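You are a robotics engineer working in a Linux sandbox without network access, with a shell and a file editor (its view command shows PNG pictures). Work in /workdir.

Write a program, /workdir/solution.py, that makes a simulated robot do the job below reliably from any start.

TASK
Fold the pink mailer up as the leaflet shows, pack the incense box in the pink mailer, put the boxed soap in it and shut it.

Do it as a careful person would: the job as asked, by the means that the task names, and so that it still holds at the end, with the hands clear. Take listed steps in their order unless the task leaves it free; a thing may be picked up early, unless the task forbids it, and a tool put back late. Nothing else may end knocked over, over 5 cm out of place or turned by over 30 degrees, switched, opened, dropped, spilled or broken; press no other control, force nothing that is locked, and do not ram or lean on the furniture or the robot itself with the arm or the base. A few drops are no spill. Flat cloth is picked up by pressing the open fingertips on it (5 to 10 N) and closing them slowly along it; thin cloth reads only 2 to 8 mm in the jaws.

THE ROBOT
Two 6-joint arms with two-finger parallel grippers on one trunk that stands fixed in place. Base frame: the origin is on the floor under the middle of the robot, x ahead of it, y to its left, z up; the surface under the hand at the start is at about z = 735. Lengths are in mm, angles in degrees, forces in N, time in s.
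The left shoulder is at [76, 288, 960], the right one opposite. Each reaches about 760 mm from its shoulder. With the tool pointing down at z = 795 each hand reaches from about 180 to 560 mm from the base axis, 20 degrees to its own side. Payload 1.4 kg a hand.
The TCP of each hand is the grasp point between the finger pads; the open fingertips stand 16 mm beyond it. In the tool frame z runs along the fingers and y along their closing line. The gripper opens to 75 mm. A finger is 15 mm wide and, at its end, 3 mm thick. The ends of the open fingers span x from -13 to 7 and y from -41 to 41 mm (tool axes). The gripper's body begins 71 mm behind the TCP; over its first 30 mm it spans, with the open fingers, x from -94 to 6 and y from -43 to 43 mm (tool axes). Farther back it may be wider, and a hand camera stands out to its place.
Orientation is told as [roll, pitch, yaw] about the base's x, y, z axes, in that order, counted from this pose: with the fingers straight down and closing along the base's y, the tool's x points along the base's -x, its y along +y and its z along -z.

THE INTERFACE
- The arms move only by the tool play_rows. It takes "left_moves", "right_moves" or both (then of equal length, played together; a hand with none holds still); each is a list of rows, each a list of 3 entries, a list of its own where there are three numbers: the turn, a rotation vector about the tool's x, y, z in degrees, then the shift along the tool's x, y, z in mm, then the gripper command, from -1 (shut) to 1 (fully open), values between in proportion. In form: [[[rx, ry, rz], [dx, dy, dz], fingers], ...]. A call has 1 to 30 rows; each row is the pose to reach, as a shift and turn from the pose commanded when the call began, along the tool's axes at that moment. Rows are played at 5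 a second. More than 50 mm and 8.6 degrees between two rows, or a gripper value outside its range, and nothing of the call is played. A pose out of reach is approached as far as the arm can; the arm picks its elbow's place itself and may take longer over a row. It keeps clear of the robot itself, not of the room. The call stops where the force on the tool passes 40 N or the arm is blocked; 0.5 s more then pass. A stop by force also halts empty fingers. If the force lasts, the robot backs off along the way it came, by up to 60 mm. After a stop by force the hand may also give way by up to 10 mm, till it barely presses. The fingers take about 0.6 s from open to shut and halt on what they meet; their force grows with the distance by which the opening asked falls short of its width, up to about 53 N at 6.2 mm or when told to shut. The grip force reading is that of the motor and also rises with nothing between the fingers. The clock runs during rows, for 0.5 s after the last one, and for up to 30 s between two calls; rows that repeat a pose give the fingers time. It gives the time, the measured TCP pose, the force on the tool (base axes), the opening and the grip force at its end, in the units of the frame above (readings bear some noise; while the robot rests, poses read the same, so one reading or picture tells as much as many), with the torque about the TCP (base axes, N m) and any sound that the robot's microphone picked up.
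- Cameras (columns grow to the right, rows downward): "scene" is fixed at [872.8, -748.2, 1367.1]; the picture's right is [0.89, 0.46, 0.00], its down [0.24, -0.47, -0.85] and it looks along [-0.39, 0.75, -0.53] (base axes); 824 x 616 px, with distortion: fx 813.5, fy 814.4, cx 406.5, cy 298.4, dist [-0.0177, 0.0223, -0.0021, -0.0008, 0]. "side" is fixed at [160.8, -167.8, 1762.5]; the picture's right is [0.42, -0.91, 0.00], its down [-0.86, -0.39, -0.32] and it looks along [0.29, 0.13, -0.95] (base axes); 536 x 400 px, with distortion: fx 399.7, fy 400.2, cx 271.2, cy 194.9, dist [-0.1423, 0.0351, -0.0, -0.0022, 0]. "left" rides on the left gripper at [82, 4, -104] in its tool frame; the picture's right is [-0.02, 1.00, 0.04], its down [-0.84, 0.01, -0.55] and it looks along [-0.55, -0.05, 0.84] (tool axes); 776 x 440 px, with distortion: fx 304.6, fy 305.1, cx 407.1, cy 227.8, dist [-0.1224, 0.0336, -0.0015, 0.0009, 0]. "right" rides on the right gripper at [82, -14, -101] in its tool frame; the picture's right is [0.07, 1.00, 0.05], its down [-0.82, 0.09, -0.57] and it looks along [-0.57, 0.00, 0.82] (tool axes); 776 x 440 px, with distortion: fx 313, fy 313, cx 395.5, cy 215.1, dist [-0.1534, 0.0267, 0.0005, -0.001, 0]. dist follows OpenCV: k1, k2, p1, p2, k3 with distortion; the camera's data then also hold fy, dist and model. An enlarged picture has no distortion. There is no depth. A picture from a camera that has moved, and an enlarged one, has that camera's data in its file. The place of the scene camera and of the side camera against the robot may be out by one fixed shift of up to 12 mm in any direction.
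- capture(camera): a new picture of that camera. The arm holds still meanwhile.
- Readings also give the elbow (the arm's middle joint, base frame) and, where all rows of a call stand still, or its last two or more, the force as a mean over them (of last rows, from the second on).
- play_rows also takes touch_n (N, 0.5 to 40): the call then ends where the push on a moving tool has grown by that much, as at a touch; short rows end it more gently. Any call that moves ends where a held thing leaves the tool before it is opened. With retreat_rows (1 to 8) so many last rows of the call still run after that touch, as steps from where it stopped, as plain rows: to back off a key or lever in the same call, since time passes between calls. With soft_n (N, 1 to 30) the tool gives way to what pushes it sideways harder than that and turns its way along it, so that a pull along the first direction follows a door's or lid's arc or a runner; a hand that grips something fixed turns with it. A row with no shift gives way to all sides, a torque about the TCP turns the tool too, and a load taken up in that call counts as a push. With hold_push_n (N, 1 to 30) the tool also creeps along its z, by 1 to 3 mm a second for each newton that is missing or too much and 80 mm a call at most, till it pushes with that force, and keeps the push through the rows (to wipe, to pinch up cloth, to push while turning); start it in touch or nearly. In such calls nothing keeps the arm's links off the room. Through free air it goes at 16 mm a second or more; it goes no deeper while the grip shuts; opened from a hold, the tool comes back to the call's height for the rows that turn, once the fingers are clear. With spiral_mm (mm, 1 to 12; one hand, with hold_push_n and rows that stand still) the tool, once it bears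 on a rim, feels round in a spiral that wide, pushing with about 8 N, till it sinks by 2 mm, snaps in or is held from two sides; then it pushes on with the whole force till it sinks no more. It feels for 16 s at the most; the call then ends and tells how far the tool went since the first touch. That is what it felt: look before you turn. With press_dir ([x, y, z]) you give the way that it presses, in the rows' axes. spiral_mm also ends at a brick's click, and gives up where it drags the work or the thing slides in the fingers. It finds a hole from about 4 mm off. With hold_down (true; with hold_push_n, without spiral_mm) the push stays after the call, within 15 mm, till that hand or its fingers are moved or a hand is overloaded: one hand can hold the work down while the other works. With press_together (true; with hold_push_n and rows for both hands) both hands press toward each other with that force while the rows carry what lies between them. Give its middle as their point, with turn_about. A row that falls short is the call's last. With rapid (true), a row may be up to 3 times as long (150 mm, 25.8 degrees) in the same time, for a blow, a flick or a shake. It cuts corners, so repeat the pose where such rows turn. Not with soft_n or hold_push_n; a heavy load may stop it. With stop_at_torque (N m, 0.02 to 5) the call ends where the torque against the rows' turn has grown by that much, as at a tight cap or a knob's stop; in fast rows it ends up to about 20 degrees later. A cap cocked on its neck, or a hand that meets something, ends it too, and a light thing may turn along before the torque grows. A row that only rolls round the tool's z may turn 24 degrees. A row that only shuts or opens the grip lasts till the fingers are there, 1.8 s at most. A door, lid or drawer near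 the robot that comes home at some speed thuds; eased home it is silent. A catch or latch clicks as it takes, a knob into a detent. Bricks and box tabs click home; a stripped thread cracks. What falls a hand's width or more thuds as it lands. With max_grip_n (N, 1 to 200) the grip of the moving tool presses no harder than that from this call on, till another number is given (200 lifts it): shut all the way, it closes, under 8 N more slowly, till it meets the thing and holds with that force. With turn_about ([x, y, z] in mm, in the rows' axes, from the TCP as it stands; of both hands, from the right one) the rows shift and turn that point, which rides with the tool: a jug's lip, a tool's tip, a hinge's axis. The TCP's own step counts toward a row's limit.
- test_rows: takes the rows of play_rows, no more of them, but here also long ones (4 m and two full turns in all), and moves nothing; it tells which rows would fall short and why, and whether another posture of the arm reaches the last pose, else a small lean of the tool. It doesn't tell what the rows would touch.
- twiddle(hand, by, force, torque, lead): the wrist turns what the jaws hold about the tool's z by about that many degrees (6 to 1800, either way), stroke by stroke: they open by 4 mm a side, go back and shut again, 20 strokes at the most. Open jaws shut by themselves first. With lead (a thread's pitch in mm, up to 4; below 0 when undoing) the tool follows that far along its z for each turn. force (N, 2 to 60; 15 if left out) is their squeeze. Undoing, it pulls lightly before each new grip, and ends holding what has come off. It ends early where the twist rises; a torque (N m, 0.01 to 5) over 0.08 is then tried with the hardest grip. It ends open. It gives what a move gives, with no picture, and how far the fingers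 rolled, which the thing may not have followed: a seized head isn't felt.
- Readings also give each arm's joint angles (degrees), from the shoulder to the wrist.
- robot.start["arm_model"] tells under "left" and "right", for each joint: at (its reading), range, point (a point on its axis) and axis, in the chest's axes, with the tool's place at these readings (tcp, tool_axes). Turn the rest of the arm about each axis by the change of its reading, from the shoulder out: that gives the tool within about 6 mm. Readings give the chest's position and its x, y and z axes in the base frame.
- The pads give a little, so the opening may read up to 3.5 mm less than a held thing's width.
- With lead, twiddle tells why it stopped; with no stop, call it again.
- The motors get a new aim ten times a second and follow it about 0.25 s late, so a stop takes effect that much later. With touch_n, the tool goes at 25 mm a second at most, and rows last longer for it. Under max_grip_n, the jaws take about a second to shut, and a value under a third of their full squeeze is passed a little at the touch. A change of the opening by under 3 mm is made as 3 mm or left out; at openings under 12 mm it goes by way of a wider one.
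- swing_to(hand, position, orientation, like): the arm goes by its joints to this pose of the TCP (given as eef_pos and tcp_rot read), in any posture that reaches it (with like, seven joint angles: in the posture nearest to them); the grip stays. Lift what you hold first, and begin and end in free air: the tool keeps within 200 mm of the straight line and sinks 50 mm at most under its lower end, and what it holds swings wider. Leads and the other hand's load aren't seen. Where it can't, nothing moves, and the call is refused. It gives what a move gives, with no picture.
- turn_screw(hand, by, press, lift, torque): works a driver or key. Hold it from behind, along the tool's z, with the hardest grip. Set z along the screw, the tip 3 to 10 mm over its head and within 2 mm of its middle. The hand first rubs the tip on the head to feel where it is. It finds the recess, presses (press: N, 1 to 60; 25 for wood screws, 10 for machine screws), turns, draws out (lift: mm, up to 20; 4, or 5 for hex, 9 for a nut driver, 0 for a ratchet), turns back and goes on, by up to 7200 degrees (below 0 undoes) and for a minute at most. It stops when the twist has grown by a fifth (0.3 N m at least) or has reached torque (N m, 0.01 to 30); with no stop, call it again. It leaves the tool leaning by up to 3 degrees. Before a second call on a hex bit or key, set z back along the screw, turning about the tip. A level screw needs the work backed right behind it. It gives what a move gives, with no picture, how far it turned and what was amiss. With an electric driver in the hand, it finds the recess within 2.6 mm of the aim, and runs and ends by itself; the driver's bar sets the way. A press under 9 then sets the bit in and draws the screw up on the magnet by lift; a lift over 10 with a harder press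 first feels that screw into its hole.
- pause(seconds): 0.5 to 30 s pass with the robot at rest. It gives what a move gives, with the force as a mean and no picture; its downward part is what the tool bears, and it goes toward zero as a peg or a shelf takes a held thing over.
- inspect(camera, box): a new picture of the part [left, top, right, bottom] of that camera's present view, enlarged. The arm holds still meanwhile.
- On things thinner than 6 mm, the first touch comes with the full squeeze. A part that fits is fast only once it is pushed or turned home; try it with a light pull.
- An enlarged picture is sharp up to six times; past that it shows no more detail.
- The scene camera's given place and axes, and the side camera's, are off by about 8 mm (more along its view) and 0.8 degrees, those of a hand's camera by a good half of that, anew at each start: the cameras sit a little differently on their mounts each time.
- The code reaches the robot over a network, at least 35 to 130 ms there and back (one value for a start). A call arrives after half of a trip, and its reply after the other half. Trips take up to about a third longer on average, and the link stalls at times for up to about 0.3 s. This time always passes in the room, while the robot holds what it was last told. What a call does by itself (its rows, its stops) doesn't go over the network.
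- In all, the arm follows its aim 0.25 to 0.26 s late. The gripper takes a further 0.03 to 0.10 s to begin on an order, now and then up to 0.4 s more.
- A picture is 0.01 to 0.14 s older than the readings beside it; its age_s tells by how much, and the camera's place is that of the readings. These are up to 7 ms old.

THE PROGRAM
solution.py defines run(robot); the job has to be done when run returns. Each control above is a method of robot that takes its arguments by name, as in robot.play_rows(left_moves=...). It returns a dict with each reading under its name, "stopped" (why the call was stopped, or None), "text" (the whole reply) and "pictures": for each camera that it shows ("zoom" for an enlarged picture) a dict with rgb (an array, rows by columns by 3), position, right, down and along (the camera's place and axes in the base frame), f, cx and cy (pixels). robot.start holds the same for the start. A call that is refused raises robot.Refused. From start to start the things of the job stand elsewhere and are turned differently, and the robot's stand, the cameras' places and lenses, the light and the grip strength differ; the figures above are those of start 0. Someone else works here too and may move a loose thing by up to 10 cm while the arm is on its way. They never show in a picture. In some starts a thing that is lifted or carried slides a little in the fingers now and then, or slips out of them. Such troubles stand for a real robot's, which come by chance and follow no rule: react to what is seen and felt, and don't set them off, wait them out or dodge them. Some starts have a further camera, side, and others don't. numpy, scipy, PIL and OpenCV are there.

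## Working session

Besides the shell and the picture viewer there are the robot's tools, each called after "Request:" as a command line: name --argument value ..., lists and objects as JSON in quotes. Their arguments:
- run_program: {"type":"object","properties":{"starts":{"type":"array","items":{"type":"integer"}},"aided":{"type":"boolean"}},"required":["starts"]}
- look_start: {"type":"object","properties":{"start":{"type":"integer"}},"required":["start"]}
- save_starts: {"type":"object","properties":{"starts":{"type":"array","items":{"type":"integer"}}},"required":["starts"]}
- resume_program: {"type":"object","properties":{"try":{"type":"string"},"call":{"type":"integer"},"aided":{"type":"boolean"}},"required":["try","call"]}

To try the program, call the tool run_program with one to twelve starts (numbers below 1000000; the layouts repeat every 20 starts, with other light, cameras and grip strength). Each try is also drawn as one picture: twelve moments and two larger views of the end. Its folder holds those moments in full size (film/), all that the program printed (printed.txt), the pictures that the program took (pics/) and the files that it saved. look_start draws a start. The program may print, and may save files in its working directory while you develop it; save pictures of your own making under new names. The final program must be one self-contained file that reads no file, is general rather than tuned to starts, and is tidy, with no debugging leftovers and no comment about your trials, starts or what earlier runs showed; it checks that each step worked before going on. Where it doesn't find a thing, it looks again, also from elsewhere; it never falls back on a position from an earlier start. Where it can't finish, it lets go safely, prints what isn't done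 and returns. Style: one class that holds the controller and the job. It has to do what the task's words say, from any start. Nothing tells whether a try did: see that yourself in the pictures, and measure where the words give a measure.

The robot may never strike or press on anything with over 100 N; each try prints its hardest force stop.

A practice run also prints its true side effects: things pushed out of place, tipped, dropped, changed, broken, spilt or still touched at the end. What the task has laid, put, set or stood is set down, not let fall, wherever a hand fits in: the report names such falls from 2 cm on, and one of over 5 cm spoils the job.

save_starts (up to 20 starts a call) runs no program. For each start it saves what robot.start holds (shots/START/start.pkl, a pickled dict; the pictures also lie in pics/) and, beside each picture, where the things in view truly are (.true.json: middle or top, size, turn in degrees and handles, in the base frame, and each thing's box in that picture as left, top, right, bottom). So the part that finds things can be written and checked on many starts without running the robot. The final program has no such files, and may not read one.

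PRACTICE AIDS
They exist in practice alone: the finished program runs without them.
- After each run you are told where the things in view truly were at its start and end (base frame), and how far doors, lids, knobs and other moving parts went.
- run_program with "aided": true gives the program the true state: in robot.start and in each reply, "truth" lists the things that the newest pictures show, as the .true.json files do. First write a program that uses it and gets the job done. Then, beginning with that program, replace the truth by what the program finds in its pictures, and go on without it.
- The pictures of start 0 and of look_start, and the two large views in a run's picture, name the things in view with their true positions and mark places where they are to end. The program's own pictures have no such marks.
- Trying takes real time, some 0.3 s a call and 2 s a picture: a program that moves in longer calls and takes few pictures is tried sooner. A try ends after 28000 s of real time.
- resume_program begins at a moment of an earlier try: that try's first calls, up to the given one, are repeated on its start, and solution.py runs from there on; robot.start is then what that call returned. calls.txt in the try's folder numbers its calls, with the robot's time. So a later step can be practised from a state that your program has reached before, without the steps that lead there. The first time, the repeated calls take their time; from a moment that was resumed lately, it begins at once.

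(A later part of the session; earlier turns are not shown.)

View /tmp/scene.jpg

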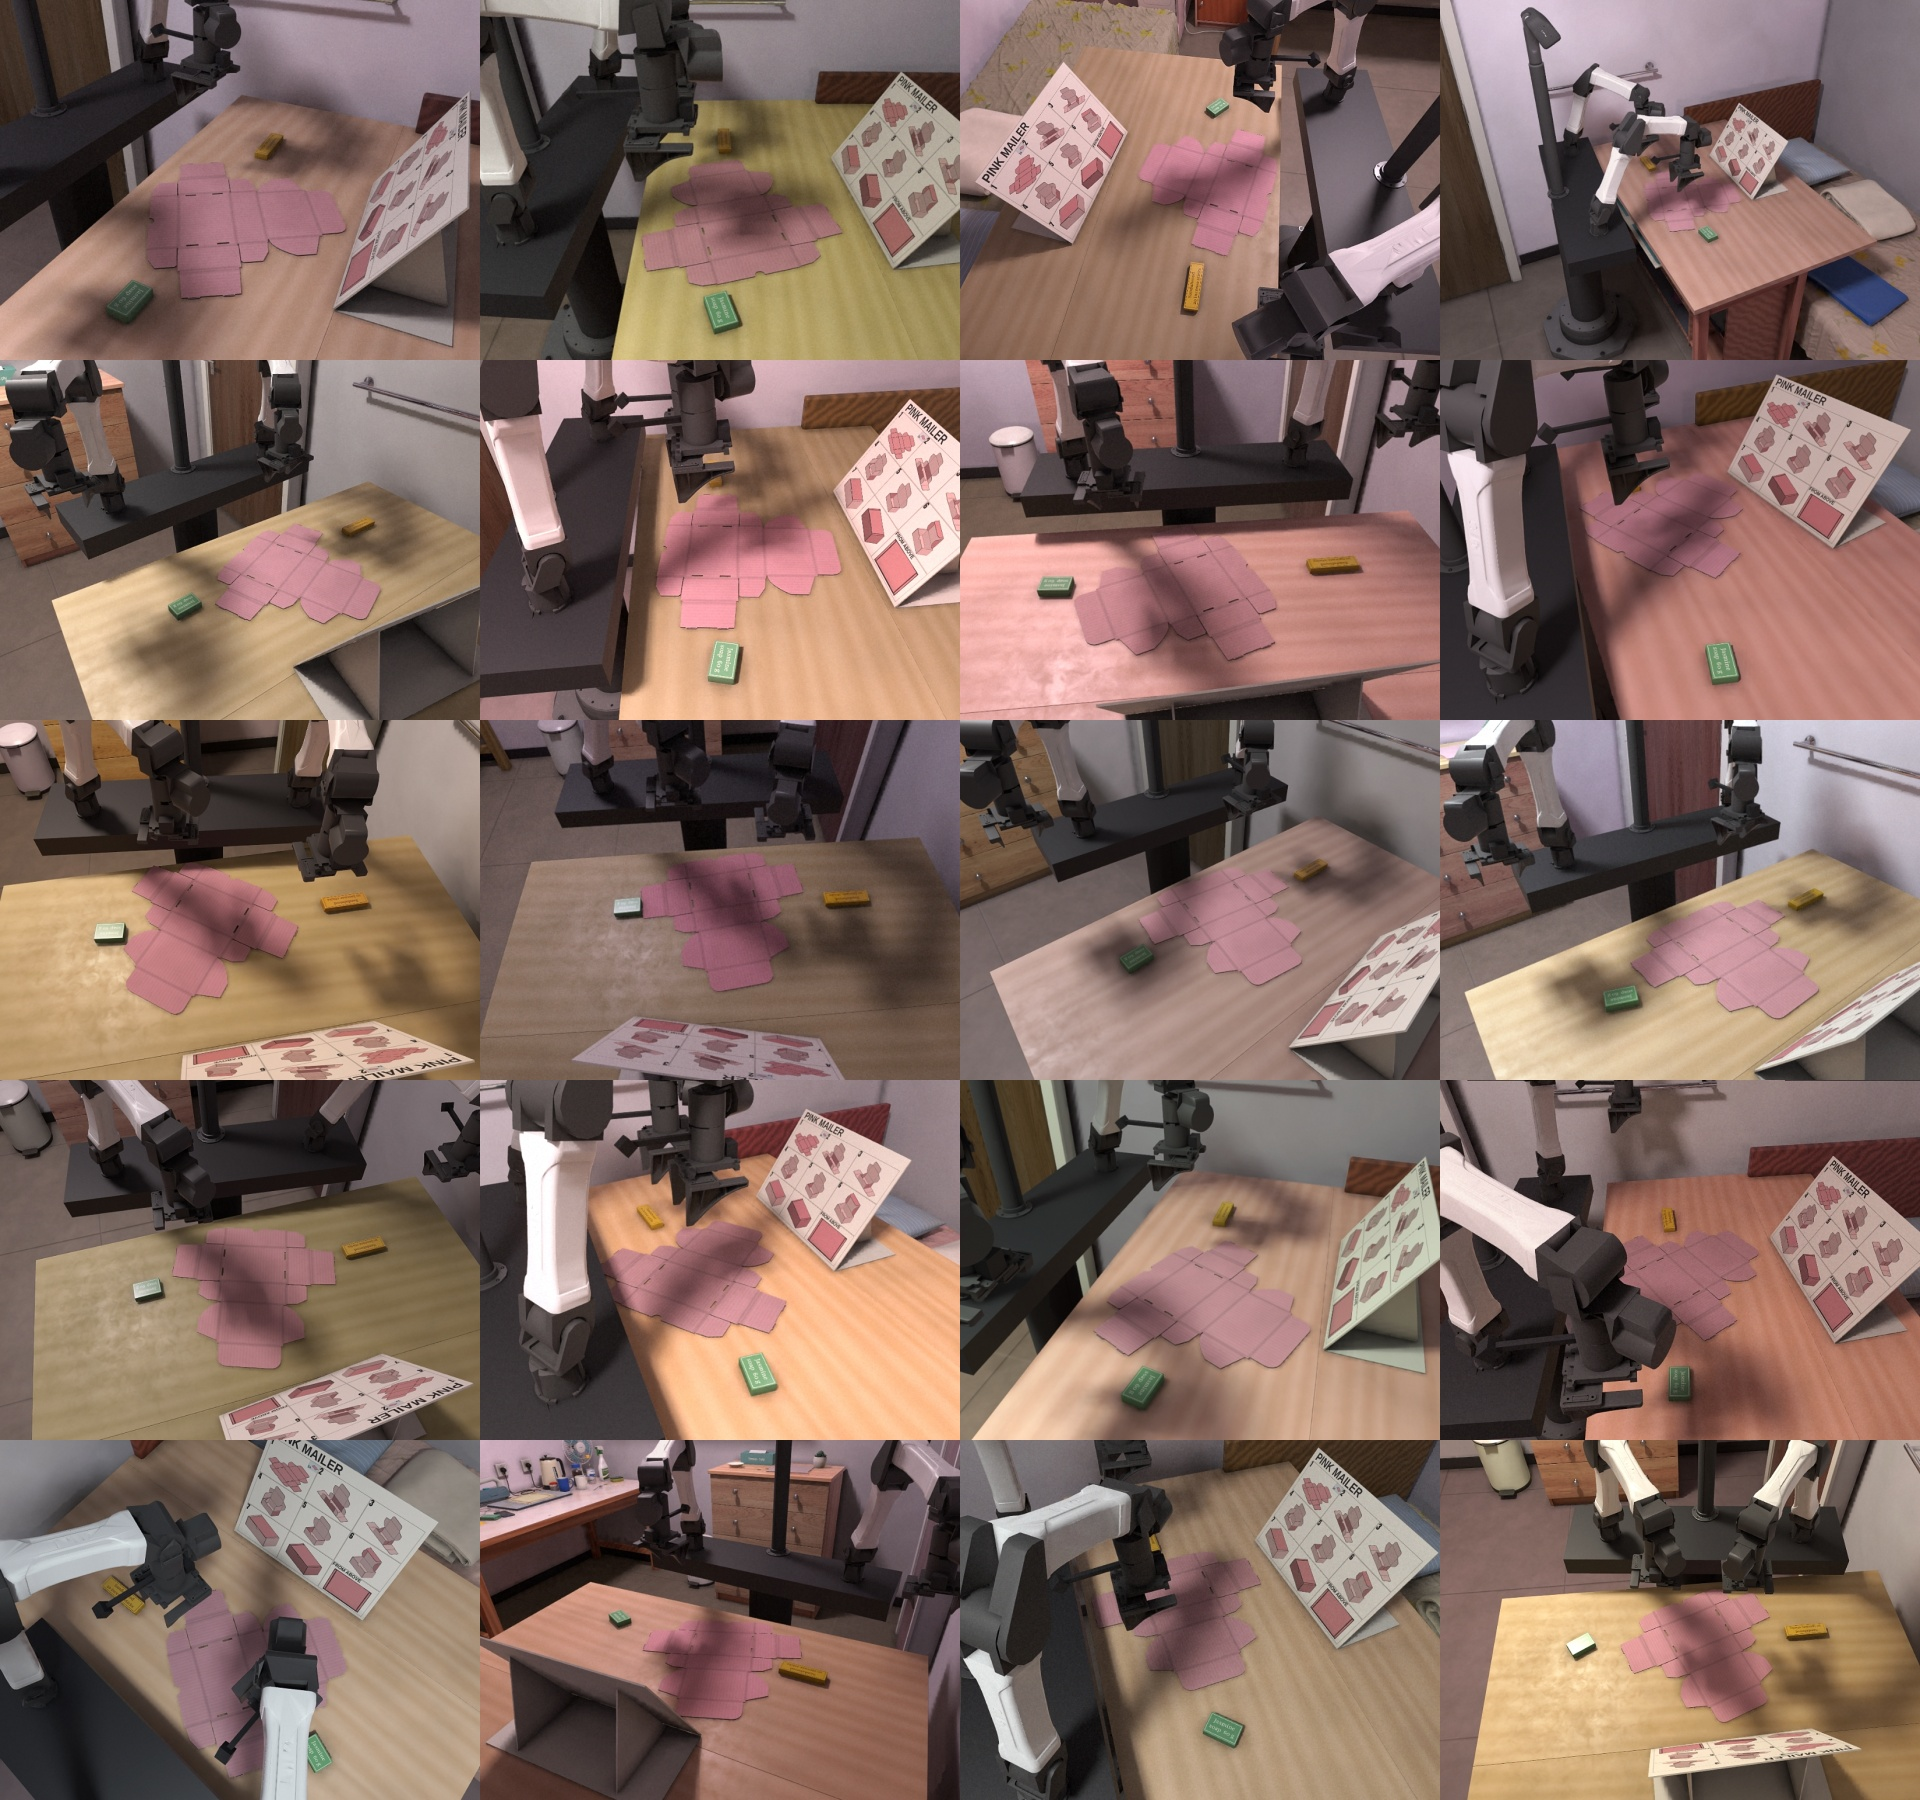

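View /tmp/side.jpg

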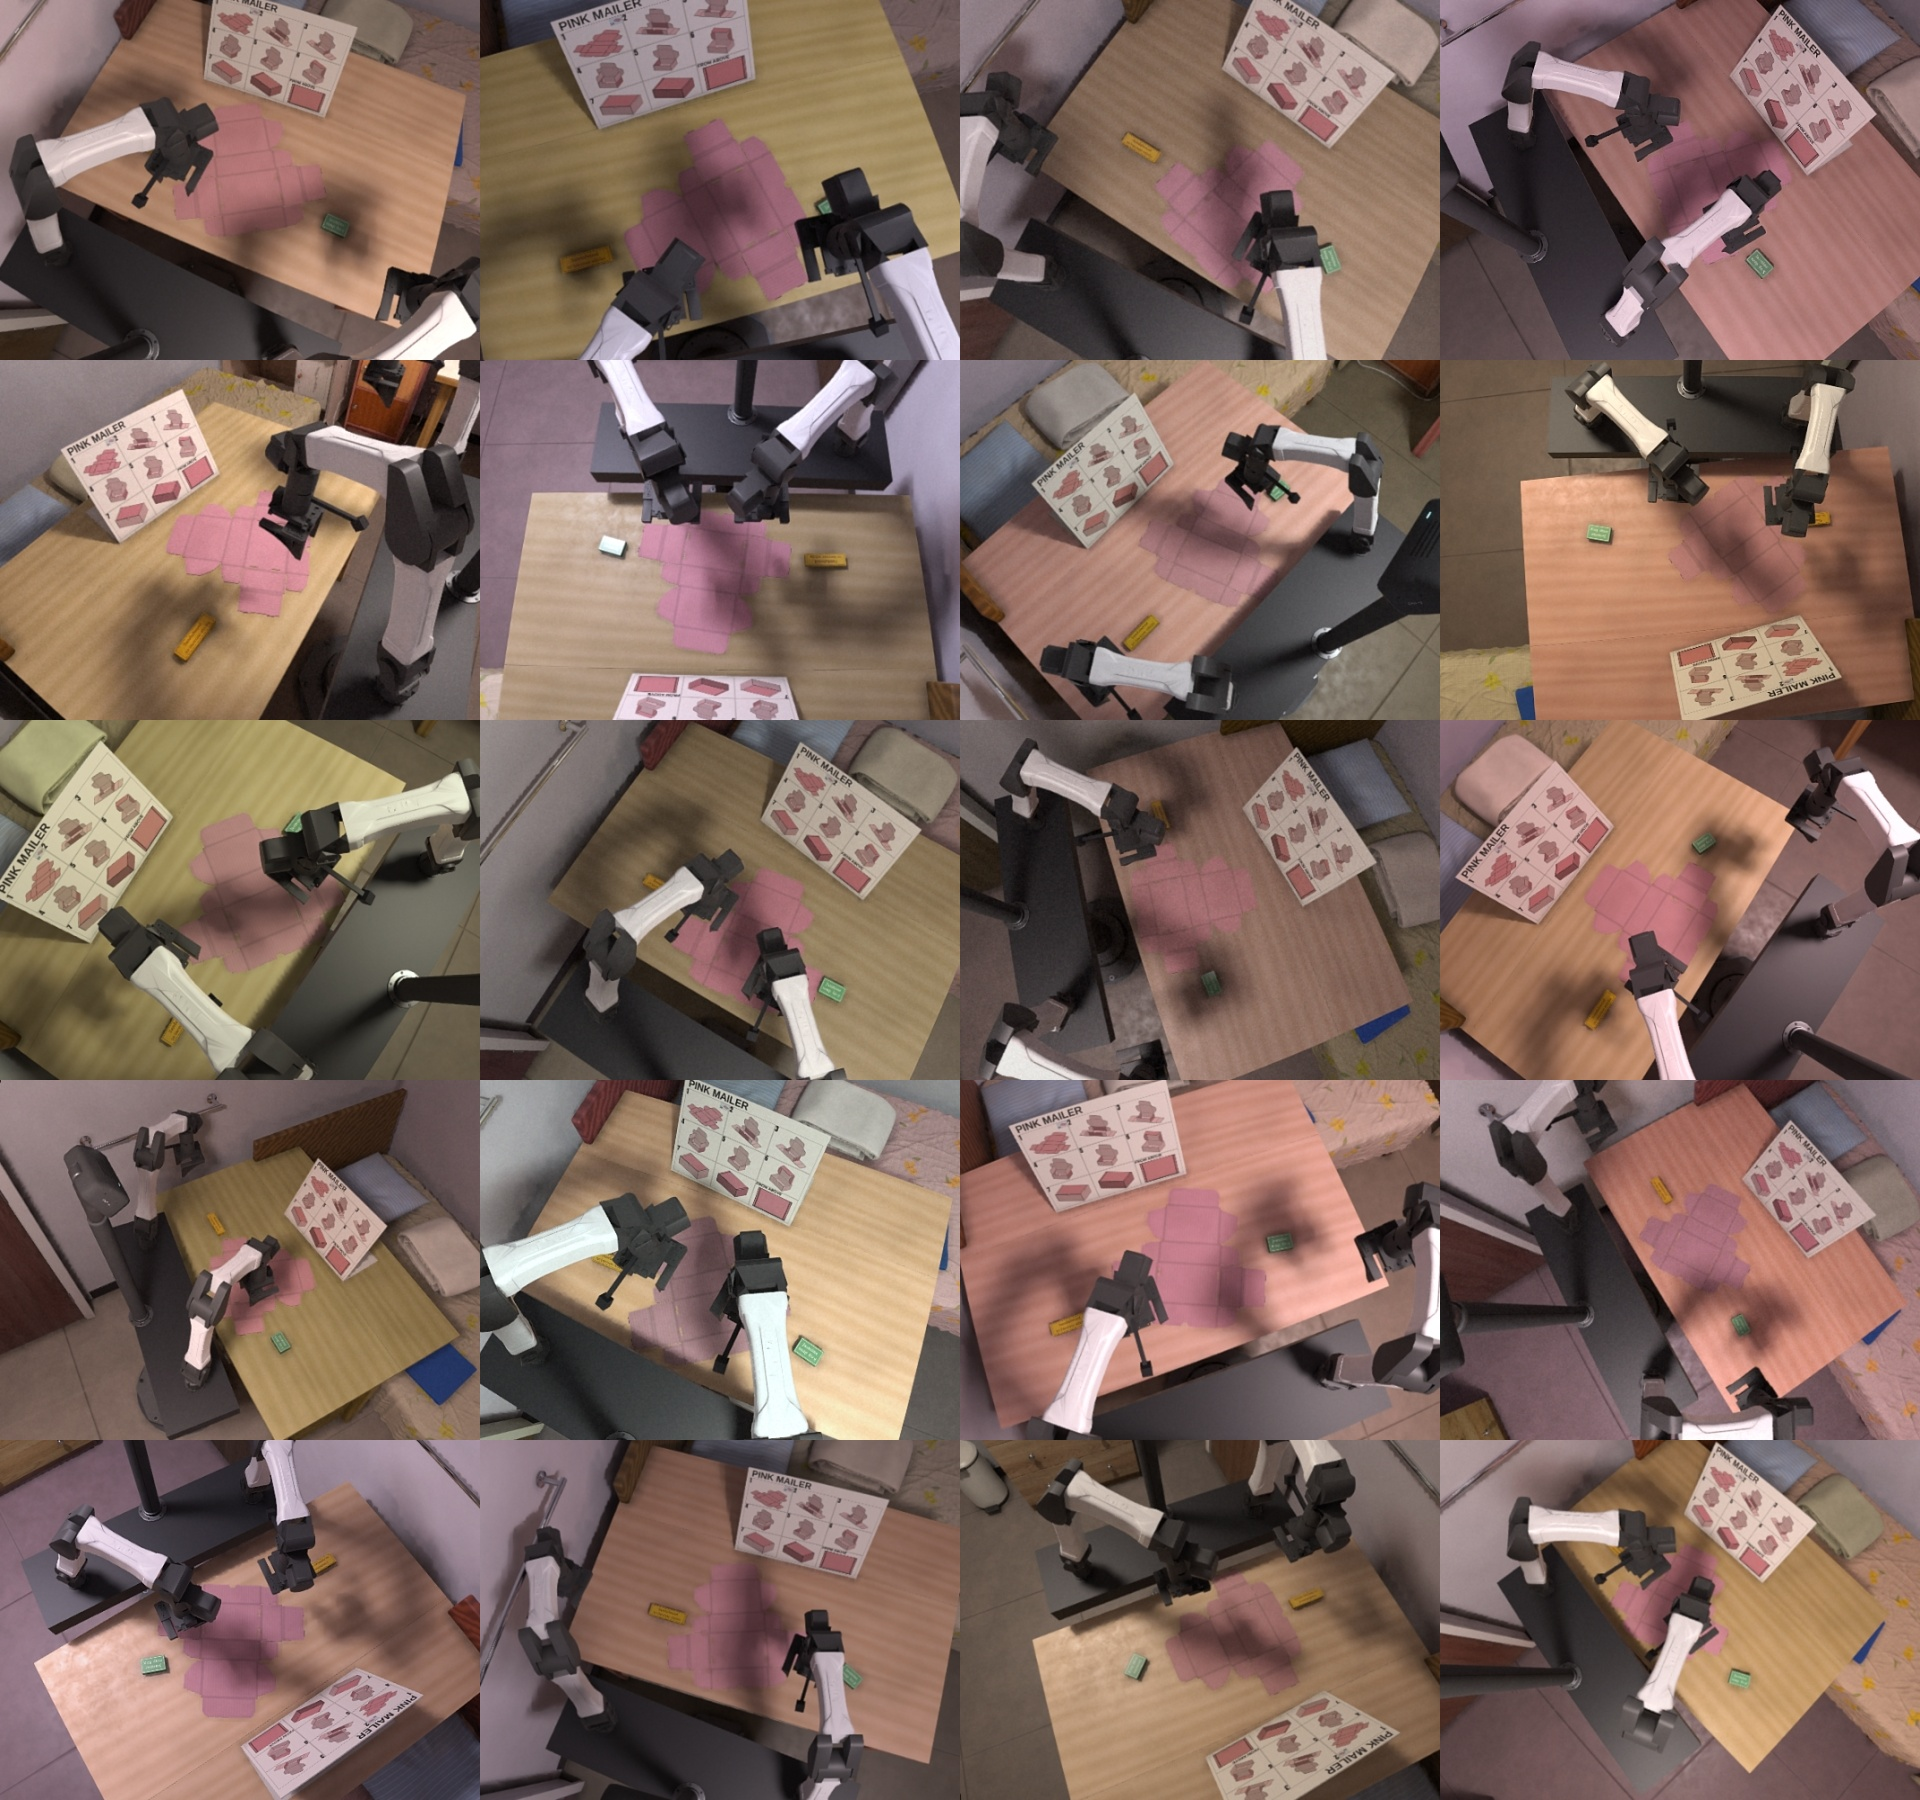

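```bash
cd /workdir; cat > /tmp/a.py <<'E'
import json,glob,pickle
import numpy as np,cv2
names=set()
for s in range(20):
    T={}
    for f in glob.glob(f'shots/{s}/pics/*.true.json'):
        for t in json.load(open(f))['things']: T[t['name']]=t
    names|=set(T)
    st=pickle.load(open(f'shots/{s}/start.pkl','rb'))
    print(s,[(list(map(int,T[n]['centre'])),T[n]['yaw']) for n in ('pink mailer','incense box','boxed soap') if n in T],[(c,p['rgb'].shape[:2],int(p['f']),[int(v) for v in p['position']]) for c,p in st['pictures'].items() if c in('scene','side')])
print(names)
E
python3 /tmp/a.py
cat > solution.py <<'E'
import numpy as np
def run(robot):
    r=robot.inspect(camera='scene',box=[480,10,824,330])
    print(r['text'])
    print({k:v for k,v in r['pictures']['zoom'].items() if k!='rgb'}, r['pictures']['zoom']['rgb'].shape)
    robot.inspect(camera='scene',box=[530,50,700,170])
    robot.inspect(camera='scene',box=[620,90,790,230])
    robot.inspect(camera='scene',box=[500,100,670,240])
    robot.inspect(camera='scene',box=[580,170,750,310])
    robot.inspect(camera='scene',box=[230,180,540,400])
    robot.inspect(camera='scene',box=[160,60,440,270])
    print([m for m in dir(robot) if not m.startswith('_')])
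E
```

```text
0 [([446, -60, 736], -57.0), ([442, 280, 744], -87.0), ([454, -330, 745], -90.0)] [('scene', (616, 824), 813, [872, -748, 1367]), ('side', (400, 536), 399, [160, -167, 1762])]
1 [([478, -154, 730], 17.0), ([417, 238, 738], -85.0), ([437, -365, 739], -70.0)] [('scene', (616, 824), 678, [460, -800, 1373]), ('side', (400, 536), 491, [320, -38, 1777])]
2 [([379, -27, 730], -107.0), ([482, 290, 738], -96.0), ([430, -348, 739], -135.0)] [('scene', (616, 824), 601, [455, 542, 1649]), ('side', (400, 536), 410, [281, -8, 1795])]
3 [([442, -45, 739], -100.0), ([416, 264, 747], -84.0), ([486, -333, 748], -78.0)] [('scene', (616, 824), 829, [-140, -1697, 2014]), ('side', (400, 536), 494, [203, -369, 2027])]
4 [([447, 0, 731], -72.0), ([484, 341, 739], -95.0), ([431, -298, 740], -89.0)] [('scene', (616, 824), 645, [1062, -600, 1430]), ('side', (400, 536), 390, [224, 609, 1544])]
5 [([347, -70, 733], -97.0), ([369, 258, 741], -89.0), ([347, -376, 742], -104.0)] [('scene', (616, 824), 685, [309, -785, 1383]), ('side', (400, 536), 395, [638, -46, 1755])]
6 [([389, 15, 737], -160.0), ([369, 328, 744], -90.0), ([381, -328, 745], -95.0)] [('scene', (616, 824), 754, [1157, -50, 1438]), ('side', (400, 536), 496, [103, 390, 2093])]
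7 [([368, 136, 731], -54.0), ([346, 380, 739], -84.0), ([391, -290, 740], -99.0)] [('scene', (616, 824), 719, [207, -702, 1400]), ('side', (400, 536), 517, [573, -28, 2175])]
8 [([336, 33, 741], -122.0), ([346, 387, 749], -84.0), ([401, -228, 750], -91.0)] [('scene', (616, 824), 652, [924, 23, 1572]), ('side', (400, 536), 425, [262, 209, 1752])]
9 [([397, 51, 743], -83.0), ([455, 391, 750], -89.0), ([444, -208, 751], -87.0)] [('scene', (616, 824), 643, [1014, 50, 1596]), ('side', (400, 536), 506, [138, -17, 2079])]
10 [([425, -64, 729], -93.0), ([471, 269, 737], -86.0), ([488, -352, 738], -84.0)] [('scene', (616, 824), 650, [1081, -536, 1483]), ('side', (400, 536), 360, [435, -308, 1808])]
11 [([444, -37, 737], -83.0), ([446, 297, 744], -85.0), ([520, -335, 745], -106.0)] [('scene', (616, 824), 687, [1125, -526, 1412]), ('side', (400, 536), 372, [318, 55, 1821])]
12 [([365, 64, 728], -103.0), ([367, 382, 736], -84.0), ([402, -235, 737], -83.0)] [('scene', (616, 824), 659, [932, -46, 1657]), ('side', (400, 536), 487, [53, -785, 2259])]
13 [([342, -26, 727], -52.0), ([353, 299, 734], -86.0), ([364, -317, 735], -99.0)] [('scene', (616, 824), 686, [99, -695, 1313]), ('side', (400, 536), 401, [205, -137, 1733])]
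14 [([419, -46, 745], -113.0), ([421, 310, 753], -90.0), ([439, -341, 754], -99.0)] [('scene', (616, 824), 753, [693, -798, 1391]), ('side', (400, 536), 413, [264, -35, 1810])]
15 [([411, 16, 736], -57.0), ([421, 304, 744], -88.0), ([421, -314, 745], -93.0)] [('scene', (616, 824), 645, [408, -738, 1471]), ('side', (400, 536), 310, [271, -157, 1813])]
16 [([362, 60, 744], -120.0), ([335, 395, 752], -86.0), ([373, -213, 753], -108.0)] [('scene', (616, 824), 702, [215, -130, 1734]), ('side', (400, 536), 496, [738, -162, 2053])]
17 [([416, 29, 740], -66.0), ([439, 284, 747], -85.0), ([463, -330, 748], -112.0)] [('scene', (616, 824), 631, [1172, 498, 1364]), ('side', (400, 536), 501, [131, -29, 2160])]
18 [([413, 149, 738], -179.0), ([391, 364, 745], -91.0), ([388, -256, 746], -45.0)] [('scene', (616, 824), 663, [236, -517, 1547]), ('side', (400, 536), 353, [672, -130, 1736])]
19 [([342, -27, 744], -64.0), ([345, 297, 752], -84.0), ([402, -364, 753], -55.0)] [('scene', (616, 824), 797, [1134, -37, 1897]), ('side', (400, 536), 310, [254, -212, 1768])]
{'pink mailer left lid wing', 'pink mailer left inner wall', 'pink mailer right front ear', 'pink mailer left wall top', 'pink mailer right inner wall', 'pink mailer lid', 'pink mailer left back ear', 'pink mailer back wall', 'pink mailer right back ear', 'pink mailer tuck flap', 'teal pyjama shorts', 'boxed soap', 'pressing board', 'pink mailer right outer wall', 'pink mailer right lid wing', 'pink mailer right wall top', 'incense box', 'pink mailer left outer wall', 'pink mailer inside', 'pink mailer left front ear', 'pink mailer front wall', 'pink mailer'}
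```

Request:
run_program --starts '[7]' --aided true

```text
start 7: the program ran to its end; ended at 0 s after 7 calls; force stops 0; side effects: none; picture: runs/002_start7/film.png
truly, at the start (base frame, mm): pink mailer middle [368.0, 136.0, 731.0], turned -54.0 degrees; incense box middle [346.0, 380.0, 739.0], turned -84.0 degrees; pink mailer inside top [371.0, 138.0, 733.0], turned -54.0 degrees; boxed soap middle [391.0, -290.0, 740.0], turned -99.0 degrees; pink mailer left outer wall middle [294.0, 237.0, 731.0], turned to -0.0 degrees (shut 90.0, open 0.0); pink mailer left wall top middle [273.0, 265.0, 731.0], turned to 0.0 degrees (shut 90.0, open 0.0); pink mailer left back ear middle [371.0, 282.0, 731.0], turned to 0.0 degrees (shut 90.0, open 0.0); pink mailer left inner wall middle [253.0, 292.0, 731.0], turned to 0.0 degrees (shut 90.0, open 0.0); pink mailer left front ear middle [227.0, 177.0, 731.0], turned to -0.0 degrees (shut 90.0, open 0.0); pink mailer right front ear middle [364.0, -11.0, 731.0], turned to -0.0 degrees (shut 90.0, open 0.0); pink mailer back wall middle [441.0, 189.0, 731.0], turned to -0.0 degrees (shut 90.0, open 0.0); pink mailer front wall middle [295.0, 82.0, 731.0], turned to 0.0 degrees (shut 90.0, open 0.0); pink mailer left lid wing middle [451.0, 327.0, 731.0], turned to 0.0 degrees (shut 90.0, open 0.0); pink mailer lid middle [513.0, 242.0, 731.0], turned to -0.0 degrees (shut 90.0, open 0.0); pink mailer right outer wall middle [441.0, 35.0, 731.0], turned to -0.0 degrees (shut 90.0, open 0.0); pink mailer right wall top middle [462.0, 7.0, 731.0], turned to 0.0 degrees (shut 90.0, open 0.0)
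truly, at the end (base frame, mm): pink mailer middle [368.0, 136.0, 731.0], turned -54.0 degrees; incense box middle [346.0, 380.0, 739.0], turned -84.0 degrees; pink mailer inside top [371.0, 138.0, 733.0], turned -54.0 degrees; boxed soap middle [391.0, -290.0, 740.0], turned -99.0 degrees; pink mailer left outer wall middle [294.0, 237.0, 731.0], turned to -0.0 degrees (shut 90.0, open 0.0); pink mailer left wall top middle [273.0, 265.0, 731.0], turned to 0.0 degrees (shut 90.0, open 0.0); pink mailer left back ear middle [371.0, 282.0, 731.0], turned to 0.0 degrees (shut 90.0, open 0.0); pink mailer left inner wall middle [253.0, 292.0, 731.0], turned to 0.0 degrees (shut 90.0, open 0.0); pink mailer left front ear middle [227.0, 177.0, 731.0], turned to -0.0 degrees (shut 90.0, open 0.0); pink mailer right front ear middle [364.0, -11.0, 731.0], turned to -0.0 degrees (shut 90.0, open 0.0); pink mailer back wall middle [441.0, 189.0, 731.0], turned to -0.0 degrees (shut 90.0, open 0.0); pink mailer front wall middle [295.0, 82.0, 731.0], turned to 0.0 degrees (shut 90.0, open 0.0); pink mailer left lid wing middle [451.0, 327.0, 731.0], turned to 0.0 degrees (shut 90.0, open 0.0); pink mailer lid middle [513.0, 242.0, 731.0], turned to -0.0 degrees (shut 90.0, open 0.0); pink mailer right outer wall middle [441.0, 35.0, 731.0], turned to -0.0 degrees (shut 90.0, open 0.0); pink mailer right wall top middle [462.0, 7.0, 731.0], turned to 0.0 degrees (shut 90.0, open 0.0)
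truly, parts that move: pink mailer left outer wall turns from 90 (shut) to 0 (open) degrees: -0 at the start, -0 to -0 on the way, -0 at the end; pink mailer left wall top turns from 90 (shut) to 0 (open) degrees: 0 at the start, 0 to 0 on the way, 0 at the end; pink mailer left back ear turns from 90 (shut) to 0 (open) degrees: 0 at the start, 0 to 0 on the way, 0 at the end; pink mailer left inner wall turns from 90 (shut) to 0 (open) degrees: 0 at the start, 0 to 0 on the way, 0 at the end; pink mailer left front ear turns from 90 (shut) to 0 (open) degrees: -0 at the start, -0 to -0 on the way, -0 at the end; pink mailer right front ear turns from 90 (shut) to 0 (open) degrees: -0 at the start, -0 to -0 on the way, -0 at the end; pink mailer back wall turns from 90 (shut) to 0 (open) degrees: -0 at the start, -0 to -0 on the way, -0 at the end; pink mailer front wall turns from 90 (shut) to 0 (open) degrees: 0 at the start, 0 to 0 on the way, 0 at the end
1.92 times; it has an f, cx and cy of its own
{'position': array([ 207. , -702.1, 1400.2]), 'right': array([ 0.9624, -0.2716,  0.    ]), 'down': array([-0.1759, -0.6234, -0.7619]), 'along': array([ 0.2069,  0.7332, -0.6477]), 'f': 1384.3, 'cx': 14.4, 'cy': 582.4, 'age_s': 0.062} (613, 824, 3)
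['Refused', 'start']
```

```bash
cd /workdir; ls runs/002_start7 runs/002_start7/pics; python3 - <<'E'
import cv2,glob,numpy as np
fs=sorted(glob.glob('/workdir/runs/002_start7/pics/*zoom*.png'));print(fs)
ims=[cv2.resize(cv2.imread(f),(824,616)) for f in fs]
cv2.imwrite('/tmp/a.jpg',np.vstack([np.hstack(ims[1:3]),np.hstack(ims[3:5])]))
cv2.imwrite('/tmp/b.jpg',np.hstack(ims[5:7]))
E
```

```text
runs/002_start7:
calls.txt
film
film.png
pics
printed.txt
solution.py

runs/002_start7/pics:
000_left.json
000_left.png
000_right.json
000_right.png
000_scene.json
000_scene.png
000_side.json
000_side.png
001_zoom.json
001_zoom.png
002_zoom.json
002_zoom.png
003_zoom.json
003_zoom.png
004_zoom.json
004_zoom.png
005_zoom.json
005_zoom.png
006_zoom.json
006_zoom.png
007_zoom.json
007_zoom.png
['/workdir/runs/002_start7/pics/001_zoom.png', '/workdir/runs/002_start7/pics/002_zoom.png', '/workdir/runs/002_start7/pics/003_zoom.png', '/workdir/runs/002_start7/pics/004_zoom.png', '/workdir/runs/002_start7/pics/005_zoom.png', '/workdir/runs/002_start7/pics/006_zoom.png', '/workdir/runs/002_start7/pics/007_zoom.png']
```

View /tmp/a.jpg

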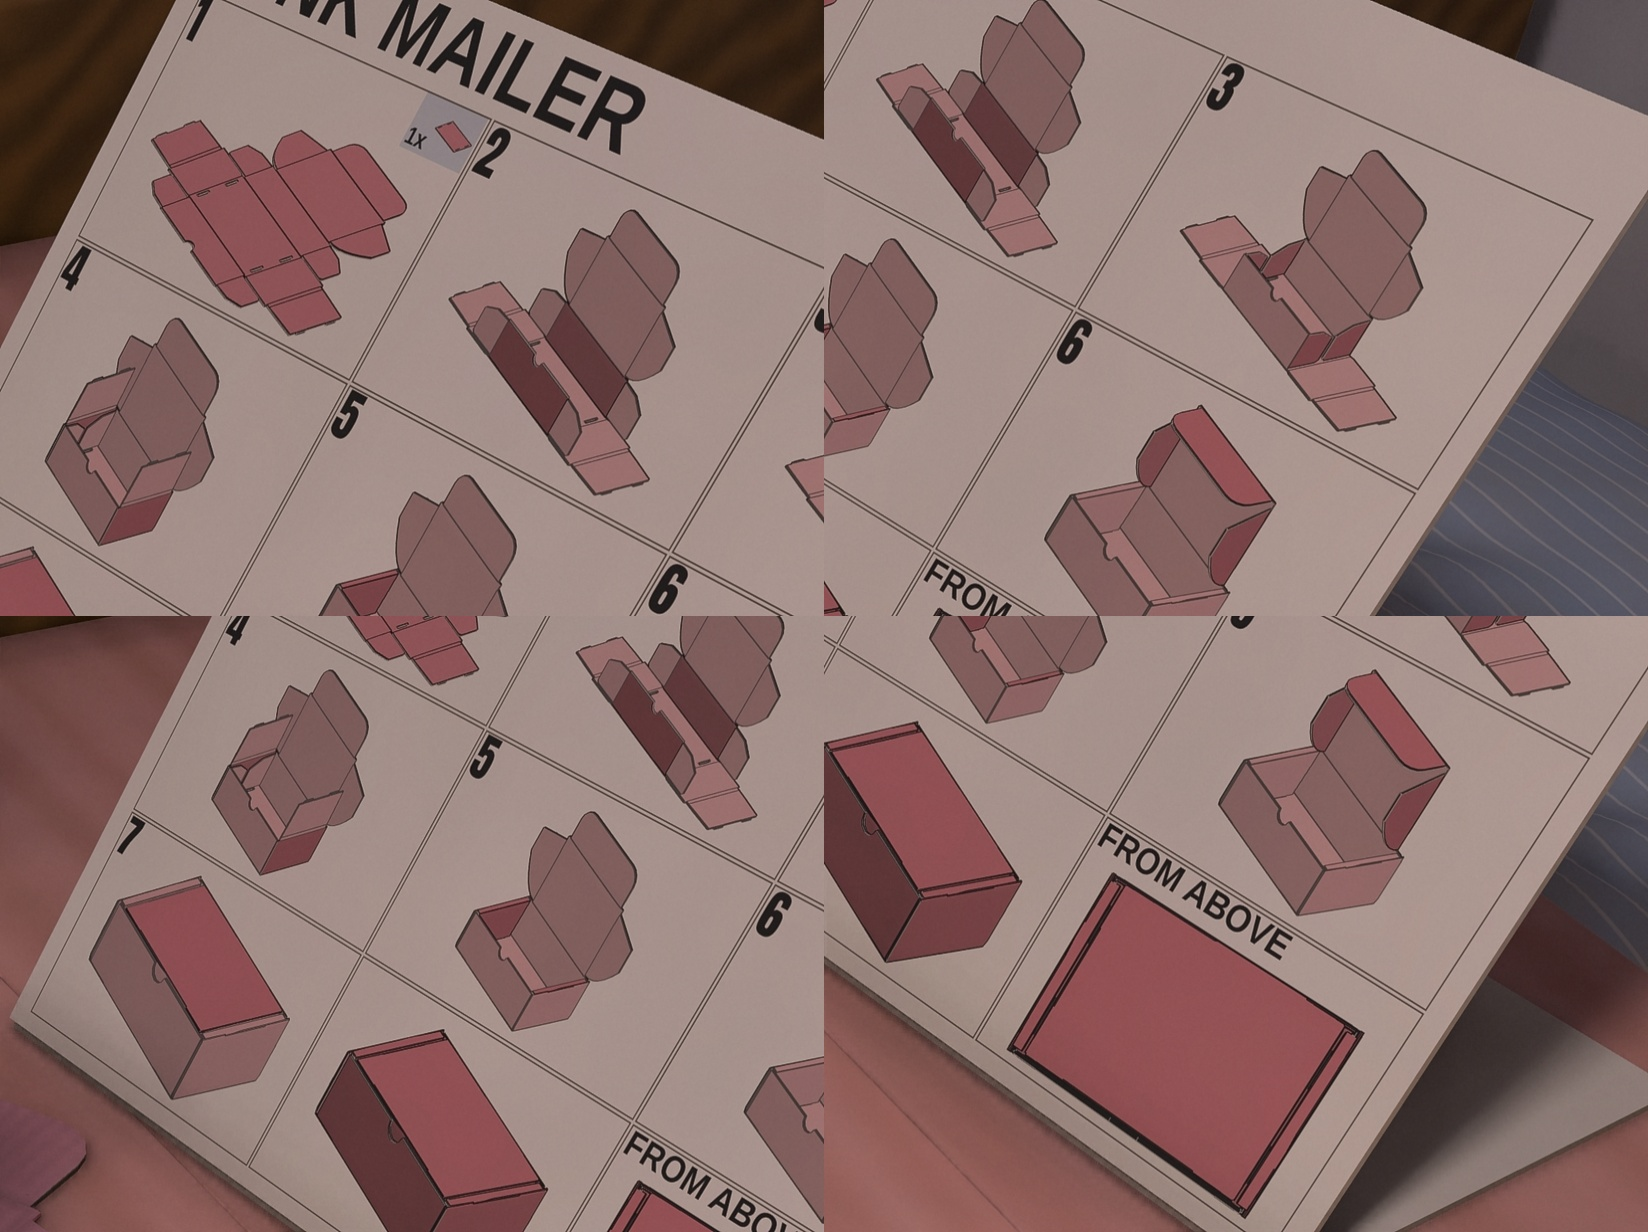

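View /tmp/b.jpg

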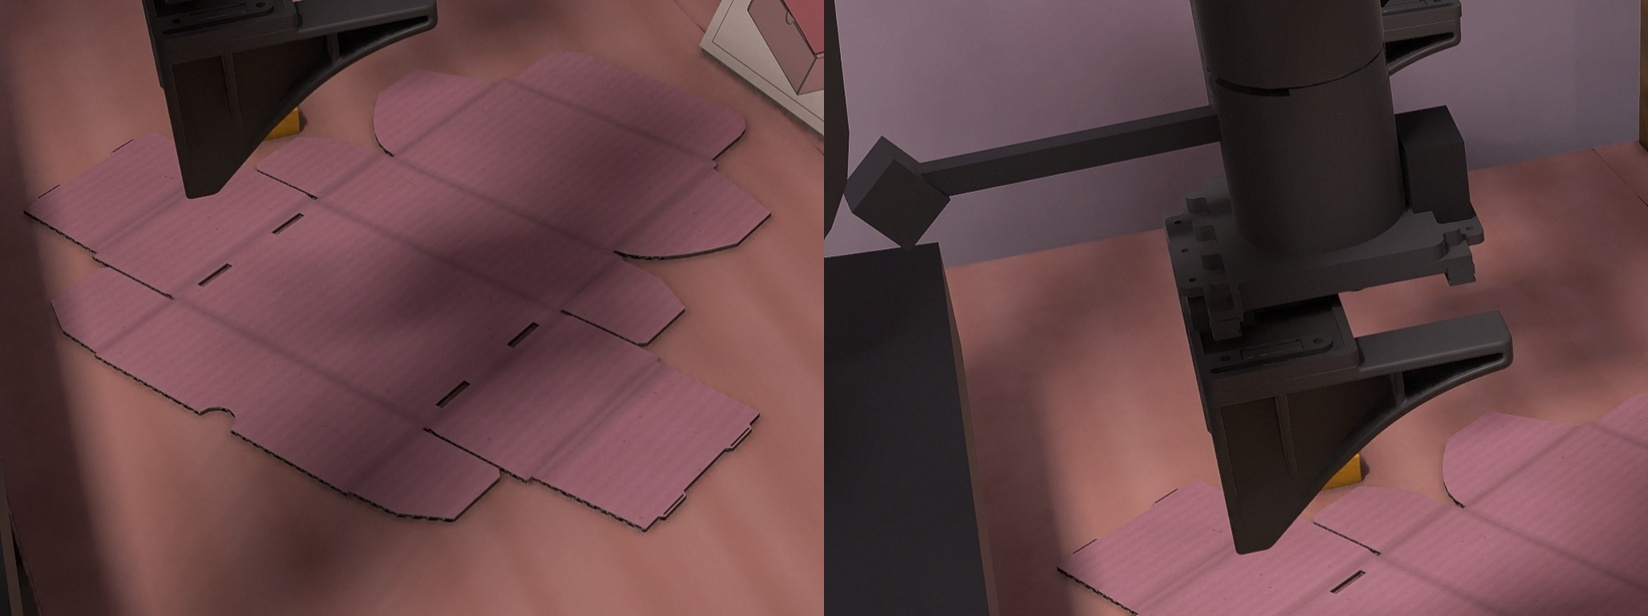

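```bash
cd /workdir; cat > /tmp/a.py <<'E'
import json,glob,pickle
import numpy as np,cv2
acc={}
for s in range(20):
    T={}
    for f in glob.glob(f'shots/{s}/pics/*.true.json'):
        for t in json.load(open(f))['things']: T[t['name']]=t
    m=T['pink mailer'];c=np.array(m['centre']);a=np.radians(m['yaw'])
    R=np.array([[np.cos(a),-np.sin(a),0],[np.sin(a),np.cos(a),0],[0,0,1]])
    for n,t in T.items():
        if 'moves' in t and 'pink' in n:
            acc.setdefault(n,[]).append(np.r_[(t['centre']-c)@R,(t['pivot']-c)@R,np.array(t['axis'])@R,((t['handles'][0]-c)@R if 'handles' in t else np.zeros(3)),t['shut_open']])
        if n=='teal pyjama shorts': print(s,t)
np.set_printoptions(precision=1,suppress=True,linewidth=200)
for n in sorted(acc): print(n[12:].ljust(18),len(acc[n]),np.mean(acc[n],0))
E
python3 /tmp/a.py; cat runs/002_start7/calls.txt; ls runs/002_start7/film; python3 -c "import mujoco" ; pip list 2>/dev/null | head -40; which gcc g++
```

```text
10 {'name': 'teal pyjama shorts', 'centre': [528.0, 40.0, 628.0], 'corners': [[314.0, -293.0, 631.0], [784.0, -141.0, 632.0], [755.0, 252.0, 636.0], [268.0, 340.0, 631.0]], 'top_z': 644.0, 'own_corners': [[268.0, 340.0, 631.0], [314.0, -293.0, 631.0], [784.0, -141.0, 632.0], [755.0, 252.0, 636.0]], 'lies_open': 1.0, 'neck': [770.0, 58.0, 627.0]}
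11 {'name': 'teal pyjama shorts', 'centre': [508.0, 82.0, 636.0], 'corners': [[299.0, -256.0, 639.0], [766.0, -95.0, 640.0], [731.0, 297.0, 644.0], [243.0, 377.0, 639.0]], 'top_z': 652.0, 'own_corners': [[243.0, 377.0, 639.0], [299.0, -256.0, 639.0], [766.0, -95.0, 640.0], [731.0, 297.0, 644.0]], 'lies_open': 1.0, 'neck': [749.0, 103.0, 635.0]}
back wall          19 [ 0.2 90.6  0.  -0.1 59.   0.   1.  -0.   0.   0.   0.   0.  90.   0. ]
front wall         19 [  0.  -90.3   0.   -0.1 -59.1   0.   -1.    0.    0.    0.    0.    0.   90.    0. ]
left back ear      16 [-116.3   89.1    0.   -89.9   91.2    0.     0.     1.     0.  -136.9   85.2    0.    90.     0. ]
left front ear     17 [-116.1  -89.3    0.   -90.   -91.2    0.     0.     1.     0.  -136.8  -85.4    0.    90.     0. ]
left inner wall    16 [-194.3   -0.2    0.  -163.    -0.1    0.     0.     1.     0.  -217.4   -0.2    0.    90.     0. ]
left lid wing      11 [-105.4  180.1    0.   -82.2  177.8    0.     0.     1.     0.  -128.1  192.1    0.    90.     0. ]
left outer wall    18 [-125.    -0.2    0.   -93.3   -0.     0.     0.     1.     0.     0.     0.     0.    90.     0. ]
left wall top      16 [-160.    -0.1    0.  -156.2   -0.1    0.     0.     1.     0.     0.     0.     0.    90.     0. ]
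lid                9 [  0.1 179.6   0.   -0.2 122.    0.    1.   -0.    0.    0.    0.    0.   90.    0. ]
right back ear     12 [116.4  88.8   0.   90.1  91.2   0.   -0.   -1.    0.  137.3  84.9   0.   90.    0. ]
right front ear    19 [116.1 -89.3   0.   89.8 -91.4   0.   -0.   -1.    0.  136.9 -85.4   0.   90.    0. ]
right inner wall   11 [194.    0.    0.  163.1   0.    0.   -0.   -1.    0.  217.5  -0.1   0.   90.    0. ]
right lid wing     9 [105.9 179.9   0.   82.5 177.8   0.   -0.   -1.    0.  128.6 191.9   0.   90.    0. ]
right outer wall   18 [124.9  -0.2   0.   93.3  -0.1   0.   -0.   -1.    0.    0.    0.    0.   90.    0. ]
right wall top     14 [159.8  -0.    0.  156.2  -0.1   0.   -0.   -1.    0.    0.    0.    0.   90.    0. ]
tuck flap          3 [  1.6 264.7   0.    1.5 236.8   0.    1.   -0.    0.    1.6 284.8   0.   90.    0. ]
1 0.1 s inspect
2 0.2 s inspect
3 0.2 s inspect
4 0.3 s inspect
5 0.3 s inspect
6 0.4 s inspect
7 0.5 s inspect
00_0s.png
01_0s.png
02_0s.png
03_0s.png
04_0s.png
05_0s.png
06_0s.png
07_0s.png
08_0s.png
09_0s.png
10_0s.png
11_0s.pngwhich: no gcc in (/usr/local/sbin:/usr/local/bin:/usr/sbin:/usr/bin:/sbin:/bin)
which: no g++ in (/usr/local/sbin:/usr/local/bin:/usr/sbin:/usr/bin:/sbin:/bin)
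```

```bash
cd /workdir; python3 -c "import mujoco; print(mujoco.__version__)"; python3 -c "
import pkgutil;print([m.name for m in pkgutil.iter_modules() if 'site-packages' in str(m.module_finder)])"; python3 -V
cat > solution.py <<'E'
import numpy as np,pickle
def run(robot):
    for i in range(2):
        r=robot.play_rows(left_moves=[[[0,0,0],[0,20*k,0],1] for k in range(1,8)],right_moves=[[[0,0,0],[0,-25*k,0],1] for k in range(1,8)])
        print(r['text'][:1500]); print(r.keys(), r['pictures'].keys())
    r=robot.capture(camera='scene')
    print(r.keys(),r['pictures'].keys(),r['text'][:200]); print([t['name'] for t in r['truth']])
    r=robot.inspect(camera='scene',box=[260,215,580,480])
    print([t['name'] for t in r['truth']])
    r=robot.inspect(camera='scene',box=[260,215,440,350])
    r=robot.inspect(camera='scene',box=[300,340,480,475])
    r=robot.pause(seconds=0.5)
    print(r['text'][:1000]);print(len(r['truth']))
    r=robot.test_rows(left_moves=[[[0,60,0],[0,0,0],1],[[0,60,0],[-600,0,0],1]])
    print(r['text'][:1000]);print(r.keys())
E
```

```text
3.10.0
['OpenGL', 'PIL', 'absl', 'etils', 'fsspec', 'glfw', 'importlib_resources', 'mujoco', 'numpy', 'scipy', 'typing_extensions', 'zipp']
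Python 3.13.15
```

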